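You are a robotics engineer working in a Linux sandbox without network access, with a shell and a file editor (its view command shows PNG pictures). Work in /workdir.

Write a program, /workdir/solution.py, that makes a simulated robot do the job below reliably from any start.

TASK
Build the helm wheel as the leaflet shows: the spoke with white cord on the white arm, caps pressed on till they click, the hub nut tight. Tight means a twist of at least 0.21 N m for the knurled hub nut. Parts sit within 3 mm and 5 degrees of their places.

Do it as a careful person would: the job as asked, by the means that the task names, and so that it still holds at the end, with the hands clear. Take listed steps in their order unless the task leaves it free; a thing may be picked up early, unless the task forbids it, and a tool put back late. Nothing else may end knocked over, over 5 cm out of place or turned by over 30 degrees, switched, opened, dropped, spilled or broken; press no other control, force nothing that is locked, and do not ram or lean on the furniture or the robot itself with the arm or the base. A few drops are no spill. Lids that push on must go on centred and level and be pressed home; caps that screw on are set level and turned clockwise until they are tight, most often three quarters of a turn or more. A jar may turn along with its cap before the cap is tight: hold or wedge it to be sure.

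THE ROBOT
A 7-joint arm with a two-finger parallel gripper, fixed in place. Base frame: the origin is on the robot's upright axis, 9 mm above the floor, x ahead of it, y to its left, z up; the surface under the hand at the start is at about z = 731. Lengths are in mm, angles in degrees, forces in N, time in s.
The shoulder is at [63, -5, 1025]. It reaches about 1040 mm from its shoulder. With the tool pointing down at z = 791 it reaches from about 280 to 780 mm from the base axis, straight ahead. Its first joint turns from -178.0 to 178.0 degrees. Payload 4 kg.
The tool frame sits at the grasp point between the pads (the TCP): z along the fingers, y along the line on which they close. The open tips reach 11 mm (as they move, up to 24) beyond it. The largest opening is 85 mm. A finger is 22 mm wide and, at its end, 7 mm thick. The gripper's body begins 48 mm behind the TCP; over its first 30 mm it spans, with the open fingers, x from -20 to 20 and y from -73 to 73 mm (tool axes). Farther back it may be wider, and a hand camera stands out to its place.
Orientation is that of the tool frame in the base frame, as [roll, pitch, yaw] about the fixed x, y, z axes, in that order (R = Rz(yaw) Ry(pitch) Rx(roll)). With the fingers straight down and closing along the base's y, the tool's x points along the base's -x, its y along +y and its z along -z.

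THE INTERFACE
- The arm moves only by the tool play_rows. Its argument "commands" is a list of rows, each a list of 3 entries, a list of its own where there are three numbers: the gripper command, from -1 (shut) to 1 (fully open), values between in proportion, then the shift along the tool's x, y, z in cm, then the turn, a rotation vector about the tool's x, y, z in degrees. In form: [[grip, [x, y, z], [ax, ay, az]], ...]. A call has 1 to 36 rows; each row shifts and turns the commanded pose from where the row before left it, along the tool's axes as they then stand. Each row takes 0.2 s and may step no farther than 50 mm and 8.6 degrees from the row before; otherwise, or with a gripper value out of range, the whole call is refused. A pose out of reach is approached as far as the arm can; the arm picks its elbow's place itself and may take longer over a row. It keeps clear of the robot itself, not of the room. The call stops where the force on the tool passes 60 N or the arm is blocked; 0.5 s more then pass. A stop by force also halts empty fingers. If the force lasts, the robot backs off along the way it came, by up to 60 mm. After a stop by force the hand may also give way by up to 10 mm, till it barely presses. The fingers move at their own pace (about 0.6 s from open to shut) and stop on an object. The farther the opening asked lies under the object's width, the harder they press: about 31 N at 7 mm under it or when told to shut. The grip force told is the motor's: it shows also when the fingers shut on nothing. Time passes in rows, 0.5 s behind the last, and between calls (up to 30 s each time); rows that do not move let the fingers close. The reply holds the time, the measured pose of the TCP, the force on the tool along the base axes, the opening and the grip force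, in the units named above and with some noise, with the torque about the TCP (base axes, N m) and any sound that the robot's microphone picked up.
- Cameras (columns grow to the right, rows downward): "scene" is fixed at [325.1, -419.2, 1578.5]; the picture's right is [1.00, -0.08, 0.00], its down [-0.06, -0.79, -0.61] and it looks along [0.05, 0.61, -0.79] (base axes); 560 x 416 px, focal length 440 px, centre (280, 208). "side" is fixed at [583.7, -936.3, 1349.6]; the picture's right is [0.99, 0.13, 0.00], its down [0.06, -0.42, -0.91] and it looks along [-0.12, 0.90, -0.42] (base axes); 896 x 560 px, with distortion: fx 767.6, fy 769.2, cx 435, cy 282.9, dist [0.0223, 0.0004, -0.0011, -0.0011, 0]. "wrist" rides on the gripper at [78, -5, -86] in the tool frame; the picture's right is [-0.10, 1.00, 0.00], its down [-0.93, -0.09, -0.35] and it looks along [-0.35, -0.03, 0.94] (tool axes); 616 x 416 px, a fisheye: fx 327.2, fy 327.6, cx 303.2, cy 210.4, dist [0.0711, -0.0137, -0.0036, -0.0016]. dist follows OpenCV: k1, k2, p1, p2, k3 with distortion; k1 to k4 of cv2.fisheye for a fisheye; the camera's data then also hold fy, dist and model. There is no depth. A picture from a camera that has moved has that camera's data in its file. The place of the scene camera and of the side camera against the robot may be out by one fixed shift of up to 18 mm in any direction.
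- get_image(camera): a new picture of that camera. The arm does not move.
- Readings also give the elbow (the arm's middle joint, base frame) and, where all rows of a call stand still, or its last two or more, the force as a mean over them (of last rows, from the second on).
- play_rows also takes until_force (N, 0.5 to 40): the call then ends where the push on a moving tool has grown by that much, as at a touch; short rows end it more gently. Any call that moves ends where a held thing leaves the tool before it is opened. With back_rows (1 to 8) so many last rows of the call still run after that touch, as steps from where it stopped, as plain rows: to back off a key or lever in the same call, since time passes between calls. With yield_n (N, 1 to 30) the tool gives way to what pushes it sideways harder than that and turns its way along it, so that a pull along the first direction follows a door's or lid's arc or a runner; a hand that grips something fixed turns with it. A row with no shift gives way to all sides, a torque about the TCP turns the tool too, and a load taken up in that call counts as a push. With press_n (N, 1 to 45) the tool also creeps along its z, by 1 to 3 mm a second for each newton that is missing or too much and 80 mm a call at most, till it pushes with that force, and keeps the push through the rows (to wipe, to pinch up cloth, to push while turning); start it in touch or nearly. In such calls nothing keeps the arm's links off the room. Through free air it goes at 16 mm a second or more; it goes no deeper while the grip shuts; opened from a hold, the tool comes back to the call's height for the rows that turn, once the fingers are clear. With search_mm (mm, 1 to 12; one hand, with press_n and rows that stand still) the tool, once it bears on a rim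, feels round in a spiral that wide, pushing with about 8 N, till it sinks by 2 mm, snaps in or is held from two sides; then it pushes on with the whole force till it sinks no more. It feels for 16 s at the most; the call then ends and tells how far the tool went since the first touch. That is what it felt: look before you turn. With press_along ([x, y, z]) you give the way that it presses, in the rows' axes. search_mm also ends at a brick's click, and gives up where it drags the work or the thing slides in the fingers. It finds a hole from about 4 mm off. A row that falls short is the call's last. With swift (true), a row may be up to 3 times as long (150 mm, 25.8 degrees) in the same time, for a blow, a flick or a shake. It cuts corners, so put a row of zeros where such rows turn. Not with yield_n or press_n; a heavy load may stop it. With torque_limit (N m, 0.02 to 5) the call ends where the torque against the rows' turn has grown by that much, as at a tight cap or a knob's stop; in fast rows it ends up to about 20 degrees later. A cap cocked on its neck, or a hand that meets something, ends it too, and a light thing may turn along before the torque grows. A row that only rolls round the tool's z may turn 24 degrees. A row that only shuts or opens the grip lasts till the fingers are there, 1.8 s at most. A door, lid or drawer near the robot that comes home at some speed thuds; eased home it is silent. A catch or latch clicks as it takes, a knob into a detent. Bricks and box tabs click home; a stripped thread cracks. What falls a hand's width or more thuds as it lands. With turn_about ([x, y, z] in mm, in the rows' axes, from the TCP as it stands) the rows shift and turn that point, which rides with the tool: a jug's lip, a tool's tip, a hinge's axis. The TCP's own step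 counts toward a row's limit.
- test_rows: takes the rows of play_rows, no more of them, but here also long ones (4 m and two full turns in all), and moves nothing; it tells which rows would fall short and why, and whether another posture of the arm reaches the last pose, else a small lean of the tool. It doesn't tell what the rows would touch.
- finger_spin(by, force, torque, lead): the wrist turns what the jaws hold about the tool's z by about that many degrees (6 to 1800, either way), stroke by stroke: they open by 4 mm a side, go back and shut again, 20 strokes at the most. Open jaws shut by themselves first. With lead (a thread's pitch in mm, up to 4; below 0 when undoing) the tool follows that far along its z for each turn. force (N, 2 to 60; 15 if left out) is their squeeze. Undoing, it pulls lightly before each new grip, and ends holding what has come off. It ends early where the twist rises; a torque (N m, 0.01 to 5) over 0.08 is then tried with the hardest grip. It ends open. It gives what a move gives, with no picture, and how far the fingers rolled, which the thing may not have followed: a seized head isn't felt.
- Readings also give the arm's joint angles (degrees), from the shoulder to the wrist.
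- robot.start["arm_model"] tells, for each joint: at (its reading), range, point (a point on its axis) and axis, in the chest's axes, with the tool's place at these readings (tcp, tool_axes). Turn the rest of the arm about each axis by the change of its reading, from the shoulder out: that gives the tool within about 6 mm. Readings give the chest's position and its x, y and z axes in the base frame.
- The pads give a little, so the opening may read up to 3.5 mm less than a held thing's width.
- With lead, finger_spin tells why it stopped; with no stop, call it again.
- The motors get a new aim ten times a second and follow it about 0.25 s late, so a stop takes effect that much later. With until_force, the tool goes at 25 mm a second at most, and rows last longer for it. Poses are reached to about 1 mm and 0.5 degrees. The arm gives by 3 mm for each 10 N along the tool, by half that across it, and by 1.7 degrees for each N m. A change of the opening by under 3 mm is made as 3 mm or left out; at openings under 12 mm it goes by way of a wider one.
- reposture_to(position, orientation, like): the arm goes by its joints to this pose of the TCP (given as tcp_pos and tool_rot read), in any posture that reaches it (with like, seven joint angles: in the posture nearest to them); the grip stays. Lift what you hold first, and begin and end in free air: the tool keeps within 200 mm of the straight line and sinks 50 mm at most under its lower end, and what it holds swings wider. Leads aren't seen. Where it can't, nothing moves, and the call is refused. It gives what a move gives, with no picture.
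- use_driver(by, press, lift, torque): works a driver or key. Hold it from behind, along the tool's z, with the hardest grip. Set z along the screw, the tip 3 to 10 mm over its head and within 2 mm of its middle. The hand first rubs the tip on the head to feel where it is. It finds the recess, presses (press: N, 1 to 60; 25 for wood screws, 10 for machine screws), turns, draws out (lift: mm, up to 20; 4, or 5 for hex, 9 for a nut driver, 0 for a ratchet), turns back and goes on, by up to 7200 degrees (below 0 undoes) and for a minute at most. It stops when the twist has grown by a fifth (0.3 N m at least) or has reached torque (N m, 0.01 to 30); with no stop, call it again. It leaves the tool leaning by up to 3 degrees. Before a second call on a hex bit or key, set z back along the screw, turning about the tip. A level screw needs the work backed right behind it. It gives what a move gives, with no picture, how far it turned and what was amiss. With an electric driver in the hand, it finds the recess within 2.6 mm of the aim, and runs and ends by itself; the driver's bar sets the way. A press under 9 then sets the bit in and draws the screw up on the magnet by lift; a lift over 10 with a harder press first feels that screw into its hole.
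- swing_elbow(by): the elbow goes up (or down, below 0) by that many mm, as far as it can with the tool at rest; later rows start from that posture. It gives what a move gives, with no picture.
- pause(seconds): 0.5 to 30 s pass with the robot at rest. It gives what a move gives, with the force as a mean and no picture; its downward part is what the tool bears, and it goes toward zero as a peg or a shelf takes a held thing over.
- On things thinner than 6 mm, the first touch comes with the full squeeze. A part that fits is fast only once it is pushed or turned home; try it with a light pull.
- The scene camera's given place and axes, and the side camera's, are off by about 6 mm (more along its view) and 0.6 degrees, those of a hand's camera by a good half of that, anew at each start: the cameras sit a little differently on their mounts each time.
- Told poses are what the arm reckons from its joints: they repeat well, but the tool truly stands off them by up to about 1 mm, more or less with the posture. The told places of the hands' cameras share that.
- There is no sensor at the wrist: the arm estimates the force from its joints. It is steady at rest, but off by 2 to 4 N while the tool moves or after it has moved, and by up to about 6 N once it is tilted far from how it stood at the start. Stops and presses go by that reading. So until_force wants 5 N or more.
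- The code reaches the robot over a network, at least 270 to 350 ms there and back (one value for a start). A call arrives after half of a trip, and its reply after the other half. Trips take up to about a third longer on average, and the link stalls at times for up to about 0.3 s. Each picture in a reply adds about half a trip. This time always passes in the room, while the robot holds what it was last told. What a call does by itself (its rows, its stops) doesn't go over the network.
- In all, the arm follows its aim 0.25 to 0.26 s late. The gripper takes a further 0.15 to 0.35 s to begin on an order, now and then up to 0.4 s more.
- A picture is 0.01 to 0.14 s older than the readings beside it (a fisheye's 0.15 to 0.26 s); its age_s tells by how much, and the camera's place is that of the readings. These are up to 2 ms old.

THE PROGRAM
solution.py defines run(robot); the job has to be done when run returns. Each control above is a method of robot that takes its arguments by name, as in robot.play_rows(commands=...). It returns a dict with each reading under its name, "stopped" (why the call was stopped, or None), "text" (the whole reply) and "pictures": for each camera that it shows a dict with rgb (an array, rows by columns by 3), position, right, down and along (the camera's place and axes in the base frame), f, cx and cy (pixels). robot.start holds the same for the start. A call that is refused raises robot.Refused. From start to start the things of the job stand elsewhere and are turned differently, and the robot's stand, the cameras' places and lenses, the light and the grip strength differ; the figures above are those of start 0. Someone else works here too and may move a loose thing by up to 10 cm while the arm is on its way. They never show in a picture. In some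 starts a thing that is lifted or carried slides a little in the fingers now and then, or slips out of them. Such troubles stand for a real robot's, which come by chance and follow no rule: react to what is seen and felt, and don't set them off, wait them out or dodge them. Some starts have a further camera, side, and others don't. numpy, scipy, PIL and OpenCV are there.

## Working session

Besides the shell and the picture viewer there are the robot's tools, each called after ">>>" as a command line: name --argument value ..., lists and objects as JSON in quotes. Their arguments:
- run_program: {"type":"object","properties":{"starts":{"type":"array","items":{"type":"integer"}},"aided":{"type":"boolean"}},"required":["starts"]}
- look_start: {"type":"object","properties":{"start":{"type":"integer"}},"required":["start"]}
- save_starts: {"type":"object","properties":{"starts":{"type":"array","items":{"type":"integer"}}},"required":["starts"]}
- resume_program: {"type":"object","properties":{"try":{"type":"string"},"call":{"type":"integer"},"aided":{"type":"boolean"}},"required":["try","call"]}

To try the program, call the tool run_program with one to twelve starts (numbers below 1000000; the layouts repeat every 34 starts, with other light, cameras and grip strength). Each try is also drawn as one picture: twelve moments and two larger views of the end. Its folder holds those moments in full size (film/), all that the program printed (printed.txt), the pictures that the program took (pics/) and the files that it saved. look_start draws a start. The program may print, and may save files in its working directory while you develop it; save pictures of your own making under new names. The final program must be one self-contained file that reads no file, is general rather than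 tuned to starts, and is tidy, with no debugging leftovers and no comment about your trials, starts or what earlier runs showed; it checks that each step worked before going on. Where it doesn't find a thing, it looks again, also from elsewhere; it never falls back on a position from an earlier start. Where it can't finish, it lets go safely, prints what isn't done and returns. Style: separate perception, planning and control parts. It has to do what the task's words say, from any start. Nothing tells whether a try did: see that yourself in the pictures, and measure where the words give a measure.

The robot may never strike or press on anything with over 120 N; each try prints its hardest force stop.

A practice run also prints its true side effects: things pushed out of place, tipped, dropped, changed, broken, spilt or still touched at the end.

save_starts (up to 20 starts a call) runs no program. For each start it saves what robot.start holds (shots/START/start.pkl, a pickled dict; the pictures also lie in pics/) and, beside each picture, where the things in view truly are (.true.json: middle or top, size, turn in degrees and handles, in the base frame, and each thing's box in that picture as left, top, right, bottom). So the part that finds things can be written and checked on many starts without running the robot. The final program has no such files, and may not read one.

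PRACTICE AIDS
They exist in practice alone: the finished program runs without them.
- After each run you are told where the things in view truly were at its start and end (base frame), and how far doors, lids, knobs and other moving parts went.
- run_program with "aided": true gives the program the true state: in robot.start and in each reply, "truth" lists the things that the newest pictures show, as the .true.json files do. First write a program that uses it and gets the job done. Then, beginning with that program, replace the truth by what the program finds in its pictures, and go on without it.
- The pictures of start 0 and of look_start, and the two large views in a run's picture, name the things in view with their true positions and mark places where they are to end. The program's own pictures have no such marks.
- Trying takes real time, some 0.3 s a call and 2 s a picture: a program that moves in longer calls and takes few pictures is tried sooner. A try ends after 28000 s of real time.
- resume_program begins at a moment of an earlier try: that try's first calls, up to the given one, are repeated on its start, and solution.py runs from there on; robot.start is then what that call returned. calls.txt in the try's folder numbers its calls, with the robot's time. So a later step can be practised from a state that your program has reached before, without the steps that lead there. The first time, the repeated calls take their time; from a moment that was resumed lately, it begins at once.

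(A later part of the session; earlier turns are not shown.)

```bash
cd /workdir && cat src/d_control.py; for s in 54 61 62 51; do echo == $s; grep -n finger_spin runs/018_start$s/out.txt | tail -4 | cut -c1-700; done; cat dev/chk.sh
```

```text
# ======================================================================================
# Control
# ======================================================================================

class Setback(Exception):
    """A step went wrong in a way that another attempt may mend."""


class Arm:
    """Moves the tool to poses in the base frame and takes pictures with the hand camera."""

    def __init__(self, robot):
        self.robot, self.reading = robot, robot.start
        self.aim, self.opening = self.tool, self.gap    # as commanded
        self.mount, self.clicks = None, 0

    @property
    def tool(self):
        out = pose(*self.reading["tcp_pos"])
        out[:3, :3] = Rotation.from_euler("xyz", self.reading["tool_rot"], degrees=True).as_matrix()
        return out

    @property
    def gap(self):
        return self.reading["finger_gap"]

    @property
    def joints(self):
        return self.reading["joint angles"]

    @property
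    def contorted(self):
        """Whether the elbow hangs low, or the wrist is flipped or wound up to its stop."""
        _, _, swing, _, forearm_roll, bend, winding = self.joints
        return abs(swing) > 70 or abs(forearm_roll) > 120 or bend < 0 or abs(winding) > 174

    def call(self, name, **arguments):
        try:
            self.reading = getattr(self.robot, name)(**arguments)
        except self.robot.Refused as refusal:
            self.aim = self.tool
            raise Setback(f"{name} was refused: {refusal}") from None
        self.clicks += any(sound in self.reading["text"] for sound in ("snap", "click"))
        return self.reading

    def play(self, poses, **options):
        """Goes through the poses, one a row; returns why it was stopped, or None."""
        grip = float(np.clip(self.opening / 42.5 - 1, -1, 1))
        for first in range(0, len(poses), 36):
            rows = []
            for goal in poses[first:first + 36]:
                step = untwist(inverse(self.aim) @ goal).round(1)
                self.aim = self.aim @ twist(step)
                rows.append([grip, (step[:3] / 10).tolist(), step[3:].tolist()])
            stopped = self.call("play_rows", commands=rows, **options)["stopped"]
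            if stopped:
                self.aim = self.tool
                return stopped
        return None

    def line(self, goal, step, start=None):
        start = self.aim if start is None else start
        whole = untwist(inverse(start) @ goal)
        count = int(max(np.linalg.norm(whole[:3]) / step, np.linalg.norm(whole[3:]) / 6)) + 1
        return list(start @ twist(np.outer(np.arange(1, count + 1) / count, whole)))

    def follow(self, poses):
        """A move through free air."""
        stopped = self.play(poses)
        miss = untwist(inverse(self.aim) @ self.tool)
        if stopped or np.linalg.norm(miss[:3]) > 8 or np.linalg.norm(miss[3:]) > 3:
            self.take_stock()
            raise Setback(stopped or "the arm fell short")

    def move(self, goal, step=15.0):
        self.follow(self.line(goal, step))

    def feel_along(self, poses, force):
        """Goes gently through the poses; tells whether it touched something on the way."""
        starts = [self.aim] + poses
        stopped = self.play(poses, until_force=force)
        if stopped and "measured" not in stopped:
            here = self.tool[:3, 3]
            way = [place for start, goal in zip(starts, poses) for place in self.line(goal, 0.3, start)]
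            self.aim = min(way, key=lambda place: np.linalg.norm(place[:3, 3] - here))
        return bool(stopped)

    def feel_to(self, goal, force=8.0, step=5.0):
        return self.feel_along(self.line(goal, step), force)

    def feel_for_hole(self):
        """Feels round in a spiral till the held part sinks, then eases off; returns where it got to."""
        push, give = 10.0, 0.47
        eased = self.play([self.aim] * 3, press_n=push, search_mm=4, press_along=(-self.aim[2, :3]).tolist())
        found = self.tool
        if not eased:
            self.aim = raised(found, -push * give)
            self.move(found)
        return found

    def spin(self, angle, torque):
        """Screws on what lies between the fingers; tells whether the twist rose to this torque."""
        stopped = self.call("finger_spin", by=angle, force=15, torque=torque, lead=THREAD_PITCH)["stopped"]
        self.take_stock()
        self.opening = self.gap
        return bool(stopped) and "torque asked for" in stopped

    def raise_elbow(self):
        if abs(self.joints[2]) > 35:
            self.call("swing_elbow", by=300)

    def reposture(self, goal, azimuth):
        """Goes by the joints to a pose in free air, elbow up and wrist unwound."""
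        orientation = Rotation.from_matrix(goal[:3, :3]).as_euler("xyz", degrees=True)
        self.call("reposture_to", position=goal[:3, 3].tolist(), orientation=orientation.tolist(),
                  like=[azimuth, 25, 0, 75, 0, 80, 0])
        self.take_stock()

    def grip(self, opening):
        self.opening = opening
        self.play([self.aim])

    def rest(self):
        self.call("pause", seconds=0.5)

    def take_stock(self):
        self.rest()
        self.aim = self.tool

    def look(self):
        """A picture at rest in free air, which also keeps the reckoned aim from drifting."""
        self.rest()
        drift = untwist(inverse(self.aim) @ self.tool)
        play = np.array([0.9, 0.9, 0.9, 0.35, 0.35, 0.35])
        self.aim = self.aim @ twist(drift - 0.8 * drift * (abs(drift) < play))
        picture = self.robot.get_image(camera="wrist")["pictures"]["wrist"]
        if self.mount is None:
            self.mount = Mount(inverse(self.tool) @ told_pose(picture))
        return View(picture, self.mount, self.gap)
== 54
1305:#914 finger_spin by=600 force=15 torque=0.26 lead=1.75 | t1943.9 [358.1 382.6 819.0] [179.8 -0.2 1.9] F[-0.1 1.9 -1.4] mean force: [-0.07 1.98 -1.29] M[-0.08 0.06 0.11] gap48.0 gf0.0 q[62.6 39.4 16.4 96.9 -14.1 45.8 -38.0] fingers rolled: 600.0 strokes: 5 
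1323:#926 finger_spin by=1800 force=15 torque=0.26 lead=1.75 | t2026.9 [358.3 382.7 814.4] [-179.9 1.0 -158.6] F[-1.8 -0.4 -1.2] mean force: [-1.77 -0.5 -1.19] M[0.22 -0.3 0.17] gap47.2 gf0.1 q[81.7 46.5 48.2 98.8 -41.8 53.3 -175.1] fingers rolled: 930.0 strokes: 6 
1341:#939 finger_spin by=1800 force=15 torque=0.26 lead=1.75 | t2109.1 [358.5 382.7 808.1] [-179.9 1.4 11.6] F[0.7 0.9 -1.5] mean force: [0.83 0.84 -1.52] M[0.08 0.19 0.19] gap47.2 gf0.1 q[53.6 40.5 3.7 95.9 -4.8 44.8 -35.7] fingers rolled: 634.0 strokes: 6 stopped: the twist at the wrist rose to the torque asked for | STOP the twist at the wrist rose to the torque asked for
1343:#941 finger_spin by=300 force=15 torque=0.42 lead=1.75 | t2136.9 [358.8 383.9 808.0] [179.0 -0.5 -107.6] F[1.4 2.8 -1.0] mean force: [1.26 2.75 -1.03] M[-0.22 0.19 0.17] gap47.2 gf0.1 q[71.3 43.4 31.9 96.6 -29.5 49.6 -134.0] fingers rolled: 300.0 strokes: 3 
== 61
827:#538 finger_spin by=1800 force=15 torque=0.26 lead=1.75 | t1322.7 [445.2 -92.3 809.9] [-179.7 0.5 126.5] F[0.5 0.4 -0.9] mean force: [0.44 0.37 -0.98] M[-0.14 0.13 -0.06] gap47.6 gf0.1 q[27.5 46.0 62.7 116.3 -53.1 52.3 -168.7] fingers rolled: 940.0 strokes: 6 
845:#551 finger_spin by=1800 force=15 torque=0.26 lead=1.75 | t1409.1 [445.2 -92.4 805.1] [-179.8 0.6 -113.0] F[0.9 -0.8 -0.8] mean force: [0.85 -0.91 -0.82] M[0.09 0.07 -0.01] gap48.0 gf0.0 q[9.0 35.3 32.8 116.0 -32.1 37.4 -67.9] fingers rolled: 700.0 strokes: 6 
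862:#563 finger_spin by=1800 force=15 torque=0.26 lead=1.75 | t1442.0 [444.1 -92.0 805.5] [179.8 0.0 -28.2] F[1.0 -0.2 -1.7] mean force: [0.82 -0.14 -1.75] M[0.03 0.1 -0.11] gap48.4 gf0.0 q[-4.1 32.6 13.0 115.3 -12.3 33.5 -2.9] fingers rolled: 1.0 strokes: 2 stopped: the twist at the wrist rose to the torque asked for | STOP the twist at the wrist rose to the torque asked for
864:#565 finger_spin by=300 force=15 torque=0.42 lead=1.75 | t1467.8 [446.2 -91.4 806.9] [-179.9 -0.2 -148.2] F[0.1 0.7 -1.0] mean force: [0.24 0.54 -0.76] M[-0.29 0.13 -0.06] gap47.6 gf0.1 q[17.5 38.6 44.9 115.7 -40.3 42.4 -95.7] fingers rolled: 300.0 strokes: 3 
== 62
791:#510 finger_spin by=600 force=15 torque=0.26 lead=1.75 | t1181.1 [404.2 363.3 818.0] [-179.7 0.4 -19.0] F[-1.2 -0.8 0.1] mean force: [-1.28 -0.86 0.02] M[0.13 -0.25 0.11] gap48.1 gf0.1 q[53.0 40.6 10.9 93.6 -10.4 46.7 -56.6] fingers rolled: 600.0 strokes: 5 
809:#522 finger_spin by=1800 force=15 torque=0.26 lead=1.75 | t1264.8 [404.8 363.2 811.0] [179.7 -0.3 -153.4] F[-0.3 -0.9 -0.1] mean force: [-0.25 -0.94 -0.09] M[0.07 -0.03 -0.08] gap47.5 gf0.2 q[72.1 47.3 43.6 94.4 -38.9 54.7 -167.5] fingers rolled: 920.0 strokes: 6 
827:#535 finger_spin by=1800 force=15 torque=0.26 lead=1.75 | t1348.0 [404.5 363.2 807.1] [-179.8 0.5 -24.4] F[-1.5 -0.5 -0.5] mean force: [-1.52 -0.53 -0.48] M[0.14 -0.21 -0.08] gap48.9 gf0.0 q[53.1 41.7 11.2 94.0 -11.2 45.4 -61.2] fingers rolled: 639.0 strokes: 6 stopped: the twist at the wrist rose to the torque asked for | STOP the twist at the wrist rose to the torque asked for
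829:#537 finger_spin by=300 force=15 torque=0.42 lead=1.75 | t1383.9 [404.2 362.9 807.5] [179.5 0.2 -145.0] F[-0.6 -0.1 -0.5] mean force: [-0.65 -0.13 -0.35] M[-0.03 -0.02 0.09] gap47.5 gf0.1 q[70.4 46.3 40.2 95.2 -36.8 52.2 -160.6] fingers rolled: 300.0 strokes: 4 
== 51
959:#626 finger_spin by=600 force=15 torque=0.26 lead=1.75 | t1428.9 [329.5 443.9 809.5] [-179.4 0.4 -1.2] F[0.2 -1.6 -0.2] mean force: [0.3 -1.62 -0.21] M[0.3 -0.09 -0.22] gap48.0 gf0.0 q[61.1 42.9 4.7 89.9 -5.2 47.0 -55.3] fingers rolled: 600.0 strokes: 5 
977:#638 finger_spin by=1800 force=15 torque=0.26 lead=1.75 | t1513.3 [329.4 443.9 802.6] [-179.6 -0.4 -141.3] F[0.1 -1.7 1.7] mean force: [0.02 -1.7 1.68] M[0.36 -0.13 -0.25] gap48.0 gf0.0 q[82.3 49.3 40.9 90.2 -36.8 55.2 -170.7] fingers rolled: 920.0 strokes: 6 
995:#651 finger_spin by=1800 force=15 torque=0.26 lead=1.75 | t1595.3 [329.9 444.0 798.2] [180.0 -0.1 5.7] F[1.4 -1.2 0.8] mean force: [1.44 -1.12 0.8] M[0.32 0.1 -0.14] gap47.2 gf0.1 q[61.9 44.2 5.4 90.0 -5.0 46.0 -48.8] fingers rolled: 650.0 strokes: 6 stopped: the twist at the wrist rose to the torque asked for | STOP the twist at the wrist rose to the torque asked for
997:#653 finger_spin by=300 force=15 torque=0.42 lead=1.75 | t1612.5 [329.6 444.4 798.2] [179.9 -0.2 -60.9] F[0.5 -1.6 0.9] mean force: [0.5 -1.74 0.93] M[0.27 0.06 -0.2] gap47.6 gf0.0 q[72.4 45.7 23.0 90.2 -21.5 48.8 -102.2] fingers rolled: 60.0 strokes: 3 stopped: the twist at the wrist rose to the torque asked for | STOP the twist at the wrist rose to the torque asked for
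#!/bin/bash
for d in /workdir/runs/$1_*; do f=$d/out.txt; echo "$(basename $d) snaps $(grep -c -E '^#.*(snap|click)' $f) torque $(grep finger_spin $f | tail -1 | grep -o 'torque=[0-9.]*') $(grep finger_spin $f | tail -1 | grep -c 'torque asked') nut $(grep 'height hub nut' $f | tail -1 | awk '{print $NF}') search $(grep -c '== search' $f) looks $(grep -c '== look_around' $f) down $(grep -c '== set_down' $f) lower $(grep -c '== lower_into' $f) press $(grep -c '== press_cap' $f) $(tail -1 $f | cut -c1-10)"; done
```

```bash
cd /workdir && cat src/a_shapes.py src/b1_view.py
```

```text
"""Builds the helm wheel: king spoke, spokes, rim pieces, pin caps, hub plate, hub nut.

Lengths are in mm and angles in degrees. A pose is a 4 x 4 matrix in the base frame.
The file has five parts: shapes, perception, planning, control and the job itself.
"""
from contextlib import suppress
from dataclasses import dataclass, replace
from itertools import product

import cv2
import numpy as np
from scipy import ndimage
from scipy.optimize import least_squares
from scipy.spatial import cKDTree
from scipy.spatial.transform import Rotation


# ======================================================================================
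# Shapes: poses, and what the things of the kit look like
# ======================================================================================

def pose(x=0.0, y=0.0, z=0.0, yaw=0.0):
    return twist([x, y, z, 0, 0, yaw])


def twist(six):
    """The pose with this shift and this rotation vector; for several rows, several poses."""
    six = np.asarray(six, float)
    out = np.tile(np.eye(4), six.shape[:-1] + (1, 1))
    out[..., :3, :3] = Rotation.from_rotvec(six[..., 3:], degrees=True).as_matrix()
    out[..., :3, 3] = six[..., :3]
    return out


def untwist(matrix):
    return np.r_[matrix[:3, 3], Rotation.from_matrix(matrix[:3, :3]).as_rotvec(degrees=True)]


def inverse(matrix):
    return np.linalg.inv(matrix)


def apply(matrix, points):
    return np.asarray(points, float) @ matrix[:3, :3].T + matrix[:3, 3]


def raised(matrix, height):
    return pose(z=height) @ matrix


def heading(vector):
    return float(np.degrees(np.arctan2(vector[1], vector[0])))


def yaw_of(matrix):
    return heading(matrix[:2, 0])


def wrap(angle):
    return (angle + 180.0) % 360.0 - 180.0


def direction(angle):
    angle = np.radians(angle)
    return np.stack([np.cos(angle), np.sin(angle), np.zeros_like(angle)], -1)


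def unit(vectors):
    return vectors / np.maximum(np.linalg.norm(vectors, axis=-1, keepdims=True), 1e-9)


def angle_between(first, second):
    return float(np.degrees(np.arccos(np.clip(unit(first) @ unit(second), -1, 1))))


def apart(first, second):
    """The distance between two points, seen from above."""
    return float(np.linalg.norm(first[:2] - second[:2]))


UP = np.array([0.0, 0.0, 1.0])

BASE_THICK = 4.0            # the flat part of the wheel frame
WOOD_THICK = 20.0
PIN_CIRCLE = 121.0
INNER_PIN_CIRCLE = 35.0
PIN_TOP = 22.0
OUTER_PIN_TOP = 30.0        # the pins that take the caps
STUD_TOP, STUD_WIDTH, THREAD_PITCH = 54.0, 12.0, 1.75
BORE, COUNTERSINK, BEVEL = 3.6, 0.6, 0.6
RIM_HOLE_ANGLE = 16.0
RIM_END_GAP = 11.2          # from the middle of a spoke to the end of a rim piece
NECK = [(-70, 6.5), (-67, 8.8), (-63, 6.7), (-51.5, 9.7), (-42, 8.9), (-34, 7.6), (-26, 6.6),
        (-20, 9), (-17, 6.5)]
HANDLE = [(17, 6.5), (20, 9), (26, 6.6), (36, 7.4), (48, 8.8), (59, 9.7), (66, 9.4), (72, 8.2),
          (76, 6.0), (78.7, 3.2), (79.6, 0)]
CORD = (31.0, 55.0)         # where the white cord lies along the king spoke
CAP_PROFILE = [(0, 7.9), (9.7, 7.9), (11.4, 7.1), (13, 5), (13.8, 2.5), (14, 0)]
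NUT_PROFILE = [(0, 15.7), (13.1, 15.7), (13.4, 13.6), (17.5, 12.8), (21.1, 10.4), (23.8, 6.8), (25.4, 0)]
PLATE_PROFILE = [(0, 45), (2, 45), (5, 14), (16, 14)]
WOODEN, DOMED = ("spoke", "rim"), ("cap", "nut")
SHEET_WIDTH, SHEET_HEIGHT, SHEET_LEAN, STAND_DEPTH = 420.0, 297.0, 32.0, 185.0


class Shape:
    """A rigid thing in its own axes, z up from its foot.

    `edges` samples its sharp edges (point, normals of the two faces), `skin` its round
    faces (point, normal), and `inside` tells which points lie within it.
    """

    def __init__(self, inside=lambda points: False, top=0.0, bevel=0.0):
        self.inside, self.top, self.bevel = inside, top, bevel
        self.edges, self.skin = np.zeros((0, 3, 3)), np.zeros((0, 2, 3))

    @property
    def points(self):
        return np.concatenate([self.edges[:, 0], self.skin[:, 0]])

    def add_edge(self, points, first, second):
        new = np.stack(np.broadcast_arrays(points, first, second), 1)
        self.edges = np.concatenate([self.edges, new])

    def add_wall(self, points, normals, low, high):
        """The upper and, unless `low` is None, the lower edge of an upright wall."""
        for height, face in ((high, UP), (low, -UP))[:1 if low is None else 2]:
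            corner, between = points + height * UP, unit(normals + face)
            if self.bevel:
                self.add_edge(corner - self.bevel * face, normals, between)
                self.add_edge(corner - self.bevel * normals, between, face)
            else:
                self.add_edge(corner, normals, face)

    def add_hole(self, centre):
        """The dark bore under a countersunk hole."""
        out = direction(np.arange(0, 360, 15.0))
        self.add_edge(np.r_[centre, WOOD_THICK - COUNTERSINK] + BORE * out, -out, UP)

    def add_arc(self, centre, radius, low, high, span=(0, 360), hollow=False, step=2.0):
        count = max(int(np.radians(span[1] - span[0]) * radius / step), 4)
        out = direction(span[0] + (np.arange(count) + 0.5) / count * (span[1] - span[0]))
        self.add_wall(np.r_[centre, 0] + radius * out, -out if hollow else out, low, high)

    def add_side(self, start, end, low, high, step=2.0):
        """A straight wall that has the material on its left."""
        start, end = np.r_[start[:2], 0.0], np.r_[end[:2], 0.0]
        count = max(int(np.linalg.norm(end - start) / step), 2)
        points = start + np.outer((np.arange(count) + 0.5) / count, end - start)
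        self.add_wall(points, np.cross(unit(end - start), UP), low, high)

    def add_turned(self, profile, place=np.eye(4), step=1.5):
        """A turned face, given as (height, radius) along the z of `place`."""
        out = direction(np.arange(0, 360, 6.0))
        for first, second in zip(np.array(profile[:-1], float), np.array(profile[1:], float)):
            rise, growth = unit(second - first)
            count = max(round(np.linalg.norm(second - first) / step), 1)
            for share in (np.arange(count) + 0.5) / count:
                height, radius = first + share * (second - first)
                points = apply(place, radius * out + height * UP)
                normals = (rise * out - growth * UP) @ place[:3, :3].T
                self.skin = np.concatenate([self.skin, np.stack([points, normals], 1)])

    def joined(self, other, place):
        """This shape with another one set on it."""
        back, mine = inverse(place), self.inside
        both = Shape(lambda p: mine(p) | other.inside(apply(back, p)),
                     max(self.top, apply(place, other.points)[:, 2].max()))
        for name in ("edges", "skin"):
            moved = getattr(other, name) @ place[:3, :3].T
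            moved[:, 0] += place[:3, 3]
            setattr(both, name, np.concatenate([getattr(self, name), moved]))
        return both


def within(values, low, high):
    return (values > low) & (values < high)


def radius_at(profile, height):
    return np.interp(height, *zip(*profile), left=0, right=0)


def spoke_shape():
    """Origin under the outer hole, x toward the handle."""
    blocks, half = [(-97.8, -70.2), (-16.9, 16.9)], 9.8

    def inside(p):
        x, y, z = p[..., 0], p[..., 1], p[..., 2] - WOOD_THICK / 2
        square = (abs(y) < 10) & (abs(z) < 10) & (within(x, *blocks[0]) | within(x, *blocks[1]))
        return square | (np.hypot(y, z) < radius_at(NECK + HANDLE, x))

    shape = Shape(inside, WOOD_THICK, BEVEL)
    for start, end in blocks:
        corners = [(start, -half), (end, -half), (end, half), (start, half)]
        for k in range(4):
            shape.add_side(corners[k - 1], corners[k], 0, WOOD_THICK)
    for x in (0, INNER_PIN_CIRCLE - PIN_CIRCLE):
        shape.add_hole((x, 0))
    for profile in (NECK[1:-1], HANDLE[1:]):
        shape.add_turned(profile, twist([0, 0, WOOD_THICK / 2, 0, 90, 0]), step=2.5)
    return shape


def rim_shape():
    """Origin under the middle of the arc, y toward its outer side."""
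    inner, outer, centre = 106.45, 135.55, np.array([0, -PIN_CIRCLE])

    def inside(p):
        x, y = abs(p[..., 0]), p[..., 1] + PIN_CIRCLE
        return (within(np.hypot(x, y), inner, outer) & within(p[..., 2], 0, WOOD_THICK)
                & (0.5 * y - 0.866 * x > RIM_END_GAP))

    shape, ends = Shape(inside, WOOD_THICK, BEVEL), {}
    for radius in (inner, outer):
        half = 30 - np.degrees(np.arcsin(RIM_END_GAP / radius))
        span = (90 - half, 90 + half)
        shape.add_arc(centre, radius, 0, WOOD_THICK, span, hollow=radius == inner)
        ends[radius] = centre + radius * direction(np.array(span))[:, :2]
    shape.add_side(ends[inner][0], ends[outer][0], 0, WOOD_THICK, step=1.2)
    shape.add_side(ends[outer][1], ends[inner][1], 0, WOOD_THICK, step=1.2)
    for angle in (90 - RIM_HOLE_ANGLE, 90 + RIM_HOLE_ANGLE):
        shape.add_hole(centre + PIN_CIRCLE * direction(angle)[:2])
    return shape


def turned_solid(profile, bore=-1.0):
    return Shape(lambda p: within(np.hypot(p[..., 0], p[..., 1]), bore, radius_at(profile, p[..., 2])),
                 profile[-1][0])


def domed_shape(profile, bore):
    shape, out = turned_solid(profile), direction(np.arange(0, 360, 8.0))
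    shape.add_turned(profile, step=1.0)
    shape.add_edge(profile[0][1] * out, out, -UP)
    shape.add_edge(bore * out[::2], -out[::2], -UP)
    slopes = unit(np.diff(profile, axis=0))
    for (height, radius), below, above in zip(profile[1:], slopes, slopes[1:]):
        shape.add_edge(radius * out + height * UP, below[0] * out - below[1] * UP,
                       above[0] * out - above[1] * UP)
    return shape


def plate_shape():
    shape = turned_solid(PLATE_PROFILE, bore=7.5)
    (_, _), (brim, radius), (_, _), (top, boss) = PLATE_PROFILE
    shape.add_arc((0, 0), radius, 0, brim)
    shape.add_arc((0, 0), boss, None, top)
    shape.add_arc((0, 0), 6.7, None, top, hollow=True)
    return shape


def frame_shape():
    """Origin under the stud, x along the white arm."""
    hub, inner, outer, boss = 45.8, 108.7, 132.6, 16.0
    deck = BASE_THICK + WOOD_THICK

    def inside(p):
        x, y, z = p[..., 0], p[..., 1], p[..., 2]
        radius = np.hypot(x, y)
        aside = radius * np.sin((np.arctan2(y, x) + np.pi / 6) % (np.pi / 3) - np.pi / 6)
        flat = (radius < hub) | (radius > inner) | (abs(aside) < 7) | ((abs(y) < 13) & (x > 0))
        return (z > 0) & ((flat & (radius < outer) & (z < BASE_THICK))
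                          | ((radius < boss) & (z < deck)) | ((radius < 6) & (z < STUD_TOP)))

    shape = Shape(inside, STUD_TOP)
    shape.add_arc((0, 0), outer, 0, BASE_THICK, step=3)
    for angle in range(0, 360, 60):
        arm, half = pose(yaw=angle), 13 if angle == 0 else 7
        shape.add_arc((0, 0), inner, 0, BASE_THICK, (angle + 8, angle + 52), hollow=True, step=3)
        shape.add_arc((0, 0), hub, 0, BASE_THICK, (angle + 17, angle + 43))
        shape.add_side(*apply(arm, [(48, -half, 0), (107, -half, 0)]), 0, BASE_THICK, step=3)
        shape.add_side(*apply(arm, [(107, half, 0), (48, half, 0)]), 0, BASE_THICK, step=3)
    return shape


def leaflet_shape():
    """Origin in the middle of the sheet's lower edge; the sheet leans toward y."""
    rise = np.array([0, np.sin(np.radians(SHEET_LEAN)), np.cos(np.radians(SHEET_LEAN))])
    across, half = np.array([1.0, 0, 0]), SHEET_WIDTH / 2
    face = np.cross(across, rise)

    def inside(p):
        return ((abs(p[..., 0]) < half) & (p @ face < 0) & (p[..., 1] < STAND_DEPTH)
                & within(p[..., 2], 0, SHEET_HEIGHT * rise[2]))

    shape = Shape(inside, SHEET_HEIGHT * rise[2])
    level = np.outer(np.arange(3 - half, half, 6), across)
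    sloping = np.outer(np.arange(3, SHEET_HEIGHT, 6), rise)
    for points, out in ((level, -rise), (level + SHEET_HEIGHT * rise, rise),
                        (sloping - half * across, -across), (sloping + half * across, across)):
        shape.add_edge(points, face, out)
    return shape


SHAPES = {"spoke": spoke_shape(), "rim": rim_shape(), "cap": domed_shape(CAP_PROFILE, 3.3),
          "nut": domed_shape(NUT_PROFILE, 6.3), "plate": plate_shape(), "frame": frame_shape(),
          "leaflet": leaflet_shape()}


def thinned(points, spacing):
    return points[np.unique(np.rint(points / spacing), axis=0, return_index=True)[1]]


def hull_points(kind):
    """Points on a thing's edges and its top, for keeping clear of it."""
    shape, spacing = SHAPES[kind], {"frame": 8, "leaflet": 14}.get(kind, 5)
    low, high = shape.points.min(0), shape.points.max(0)
    columns = np.stack(np.meshgrid(*(np.arange(low[k] + 1, high[k], spacing) for k in (0, 1)),
                                   np.linspace(shape.top - 0.2, 0.2, 40)), -1).reshape(-1, 40, 3)
    solid = shape.inside(columns)
    top = columns[solid.any(1), solid.argmax(1)[solid.any(1)]]
    points = np.r_[thinned(shape.edges[:, 0], spacing / 2), thinned(shape.skin[:, 0], 0.8 * spacing), top]
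    if kind == "frame":
        arms = np.arange(0, 360, 60.0)
        pins = ((PIN_CIRCLE, 0, OUTER_PIN_TOP), (PIN_CIRCLE, 30 - RIM_HOLE_ANGLE, PIN_TOP), (3, 0, STUD_TOP),
                (PIN_CIRCLE, 30 + RIM_HOLE_ANGLE, PIN_TOP), (INNER_PIN_CIRCLE, 0, PIN_TOP))
        points = np.concatenate([points] + [radius * direction(arms + turn) + top * UP + BORE * out
                                            for radius, turn, top in pins for out in direction(arms)])
    return points


def body_points(kind, spacing=2.5):
    """Points all through a thing."""
    shape = SHAPES[kind]
    low, high = shape.points.min(0), np.r_[shape.points.max(0)[:2], shape.top]
    grid = np.stack(np.meshgrid(*(np.arange(a + 1, b, spacing) for a, b in zip(low, high))), -1)
    return np.random.default_rng(0).permutation(grid[shape.inside(grid)])


HULLS = {kind: hull_points(kind) for kind in SHAPES}
BODIES = {kind: body_points(kind) for kind in SHAPES if kind != "leaflet"}


@dataclass(eq=False)
class Part:
    kind: str
    place: np.ndarray
    score: float = 1.0      # how sure the sighting is
    king: bool = False

    @property
    def hull(self):
        return apply(self.place, HULLS[self.kind])

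    @property
    def body(self):
        return apply(self.place, BODIES[self.kind])

    @property
    def tilt(self):
        return angle_between(self.place[:3, 2], UP)

    @property
    def tipped(self):
        return self.tilt > 45


# ======================================================================================
# Perception
# ======================================================================================

def fingertip(gap):
    """How far the finger tips reach beyond the TCP at this opening."""
    return float(np.interp(gap, [0, 15, 30, 45, 60, 75, 85], [24.3, 24, 23, 21.2, 18.4, 14.5, 11]))


def told_pose(picture):
    """The pose of a picture's camera as the robot tells it: x right, y down, z along."""
    left, _, right = np.linalg.svd(np.c_[picture["right"], picture["down"], picture["along"]])
    out = np.eye(4)
    out[:3, :3], out[:3, 3] = left @ right, picture["position"]
    return out


class Mount:
    """Where the hand camera sits on the tool: as told, and as found by calibration."""

    def __init__(self, told):
        self.told, self.true = told, told


class View:
    """A picture; for the hand camera with its mount and the opening of the fingers."""

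    def __init__(self, picture, mount=Mount(np.eye(4)), gap=None):
        self.rgb, self.mount, self.gap = np.asarray(picture["rgb"]), mount, gap
        self.tool = told_pose(picture) @ inverse(mount.told)
        self.focal = np.array([picture["f"], picture.get("fy", picture["f"])])
        self.centre = np.array([picture["cx"], picture["cy"]])
        self.fisheye = picture.get("model") == "fisheye"
        self.dist = np.array(picture.get("dist", np.zeros(5)), float)

    @property
    def camera(self):
        return self.tool @ self.mount.true

    @property
    def eye(self):
        return self.camera[:3, 3]

    def project(self, points):
        x, y, z = np.moveaxis(apply(inverse(self.camera), points), -1, 0)
        if self.fisheye:
            off_axis = np.maximum(np.hypot(x, y), 1e-9)
            angle = np.minimum(np.arctan2(off_axis, z), 1.4)
            scale = angle * np.polyval(np.r_[self.dist[::-1], 1], angle ** 2) / off_axis
            x, y = x * scale, y * scale
        else:
            k1, k2, p1, p2, k3 = self.dist
            x, y = x / np.maximum(z, 1), y / np.maximum(z, 1)
            r2 = np.minimum(x * x + y * y, 3)
            scale = np.polyval([k3, k2, k1, 1], r2)
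            x, y = (x * scale + 2 * p1 * x * y + p2 * (r2 + 2 * x * x),
                    y * scale + 2 * p2 * x * y + p1 * (r2 + 2 * y * y))
        return np.stack([x, y], -1) * self.focal + self.centre

    def colours(self, pixels):
        """The colours at a two-dimensional array of pixels."""
        return cv2.remap(self.rgb.astype(np.float32), pixels.astype(np.float32), None,
                         cv2.INTER_LINEAR, borderMode=cv2.BORDER_REPLICATE)

    def shows(self, points):
        """Which points are in the picture and not behind the fingers."""
        pixels = self.project(points)
        rows, columns = self.rgb.shape[:2]
        shown = within(pixels[..., 0], 4, columns - 5) & within(pixels[..., 1], 4, rows - 5)
        shown &= np.linalg.norm((pixels - self.centre) / self.focal, axis=-1) < 1.05
        if self.gap is None:
            return shown
        eye = self.mount.true[:3, 3]
        rays = apply(inverse(self.tool), points[shown]) - eye
        rays[abs(rays) < 1e-6] = 1e-6
        half, tip = self.gap / 2, fingertip(self.gap)
        boxes = [((-12, half - 0.7, tip - 39), (12, half + 9, tip + 1)),
                 ((-9, half, tip - 50), (9, half + 12, tip - 14)),
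                 ((-21, half - 1.5, tip - 62), (21, half + 20, tip - 37)),
                 ((-21, 0.85 * half, -90), (21, half + 40, tip - 50))]
        free = np.ones(len(rays), bool)
        for box in boxes:
            for side in (1, -1):
                hits = (np.array(box) * (1, side, 1) - eye)[:, None] / rays
                enter, leave = hits.min(0).max(-1), hits.max(0).min(-1)
                free &= (enter > leave) | (enter > 1)
        shown[shown] = free
        return shown


def hidden_by(shape, place, points, eye):
    """Which points lie behind a thing, seen from the eye."""
    back = inverse(place)
    points, eye = apply(back, points), apply(back, eye)
    rays = unit(eye - points)
    climb = np.maximum(rays[:, 2], 0.25)
    first = np.maximum(-points[:, 2] / climb, 0) + 2.5
    last = np.maximum((shape.top - points[:, 2]) / climb, first)
    steps = first + np.linspace(0, 1, 24)[:, None] ** 1.5 * (last - first)
    return shape.inside(points + steps[..., None] * rays).any(0)


def outline(shape, place, view, screens=()):
    """Points on the edges that a view shows of a thing, and the edges' directions."""
    eye = apply(inverse(place), view.eye)
    points, first, second = shape.edges.swapaxes(0, 1)
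    rays = unit(eye - points)
    facing = np.stack([(first * rays).sum(1), (second * rays).sum(1)])
    sharp = (first * second).sum(1) < 0.3
    keep = (facing.max(0) > 0) & ((facing.min(0) <= 0) | (sharp & (facing.min(0) > 0.15)))
    skin, normals = shape.skin.swapaxes(0, 1)
    rays = unit(eye - skin)
    grazing = within((normals * rays).sum(1), -0.03, 0.06)
    points = np.concatenate([points[keep], skin[grazing]])
    along = unit(np.concatenate([np.cross(first, second)[keep], np.cross(normals, rays)[grazing]]))
    keep = view.shows(apply(place, points))
    for screen in [(shape, place), *screens]:
        keep[keep] = ~hidden_by(*screen, apply(place, points[keep]), view.eye)
    return points[keep], along[keep]


class EdgeScan:
    """How strong an edge the pictures show across each point of a thing's outline."""

    STEP = 0.5      # pixels between samples
    FAINT = 0.03    # relative change of colour per pixel that counts as an edge

    def __init__(self, shape, place, views, screens, reach):
        self.offsets = np.arange(-reach, reach + 0.01, self.STEP)
        strengths, slopes = [np.zeros((0, len(self.offsets)))], [np.zeros((0, 6))]
        for view in views:
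            points, along = outline(shape, place, view, screens)
            if len(points) == 0:
                continue
            pixels = view.project(apply(place, points))
            along = unit(view.project(apply(place, points + 0.1 * along)) - pixels)
            across = along[:, ::-1] * (1, -1)
            lines = pixels[:, None] + self.offsets[:, None] * across[:, None]
            colours = sum(view.colours(lines + k * along[:, None]) for k in (-1.2, 0, 1.2)) / 3
            strengths.append(self.edge_strength(colours))
            moved = [view.project(apply(place @ twist(0.01 * axis), points)) for axis in np.eye(6)]
            slopes.append(((np.array(moved) - pixels) * across).sum(-1).T / 0.01)
        self.strength, self.slope = np.concatenate(strengths), np.concatenate(slopes)

    def edge_strength(self, colours):
        change = ndimage.gaussian_filter1d(colours, 0.7 / self.STEP, 1, order=1, mode="nearest")
        level = ndimage.gaussian_filter1d(colours, 5 / self.STEP, 1, mode="nearest") + 15
        red, green, blue = np.moveaxis(change / level / self.STEP, -1, 0)
        return np.sqrt(((red + green + blue) / 3) ** 2 + 2 * (red - green) ** 2 + (green - blue) ** 2)

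    def best_move(self, spans):
        """The move (a twist) within these spans that lays most of the outline on edges."""
        chance = np.random.default_rng(0)
        some = chance.permutation(len(self.slope))[:700]
        worth = self.strength[some] / (self.strength[some] + 2 * self.FAINT)
        worth = ndimage.gaussian_filter1d(worth, 0.8 / self.STEP, 1)
        count = min(14 ** np.count_nonzero(spans), 4000)
        moves = chance.uniform(-1, 1, (count, 6)) * spans
        for spread in (0.25, 0.15, 0.1, 0.05, 0):
            index = np.rint((moves @ self.slope[some].T - self.offsets[0]) / self.STEP).astype(int)
            score = worth[np.arange(len(some)), index.clip(0, len(self.offsets) - 1)].sum(1)
            best = moves[np.argsort(-score)[:3 + count // 100]]
            moves = best.repeat(15, 0)
            moves = np.r_[best, np.clip(chance.normal(moves, spread * spans), -spans, spans)]
        return best[0]

    def misses(self, move, tolerance):
        """How far, in pixels, the nearest clear edge lies from each point after a move."""
        left, middle, right = self.strength[:, :-2], self.strength[:, 1:-1], self.strength[:, 2:]
        peak = (middle >= left) & (middle > right) & (middle > self.FAINT)
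        shift = 0.5 * (left - right) / np.minimum(left - 2 * middle + right, -1e-9)
        miss = self.offsets[1:-1] + self.STEP * shift * peak - (self.slope @ move)[:, None]
        worth = peak * middle * np.exp(-0.5 * (miss / tolerance) ** 2)
        best = np.arange(len(miss)), worth.argmax(1)
        return np.where(peak[best], miss[best], 99.0)


@dataclass
class Fit:
    place: np.ndarray
    quality: float      # the share of the outline that lies on edges
    count: int          # how many points of the outline were in view


def fit_shape(shape, guess, views, leeway, search=None, screens=()):
    """Lays a thing's outline on the edges in the views.

    `leeway` tells how far off the guess may be along and about the thing's own axes,
    `search` how widely to look for it first, `screens` what else hides it.
    """
    place, stiffness = guess, np.diag(1 / np.maximum(leeway, 1e-3) ** 2)
    if search is not None:
        scan = EdgeScan(shape, place, views, screens, 30)
        if len(scan.slope):
            place = place @ twist(scan.best_move(np.array(search, float)))
    for tolerances in ((3, 2.5, 2, 1.5), (1.5, 1.2, 1, 1)):
        scan, move = EdgeScan(shape, place, views, screens, 9), np.zeros(6)
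        if len(scan.slope) < 10:
            return Fit(guess, 0.0, 0)
        drift = untwist(inverse(guess) @ place)
        for tolerance in tolerances:
            miss = scan.misses(move, tolerance)
            weight = 0.5 * np.clip(1 - (miss / (2 * tolerance)) ** 2, 0, 1) ** 2
            pull = scan.slope.T * weight
            move += np.linalg.solve(pull @ scan.slope + stiffness,
                                    pull @ miss - stiffness @ (drift + move))
        place = place @ twist(move)
    return Fit(place, float(np.mean(abs(scan.misses(move, 1)) < 1.2)), len(scan.slope))
```

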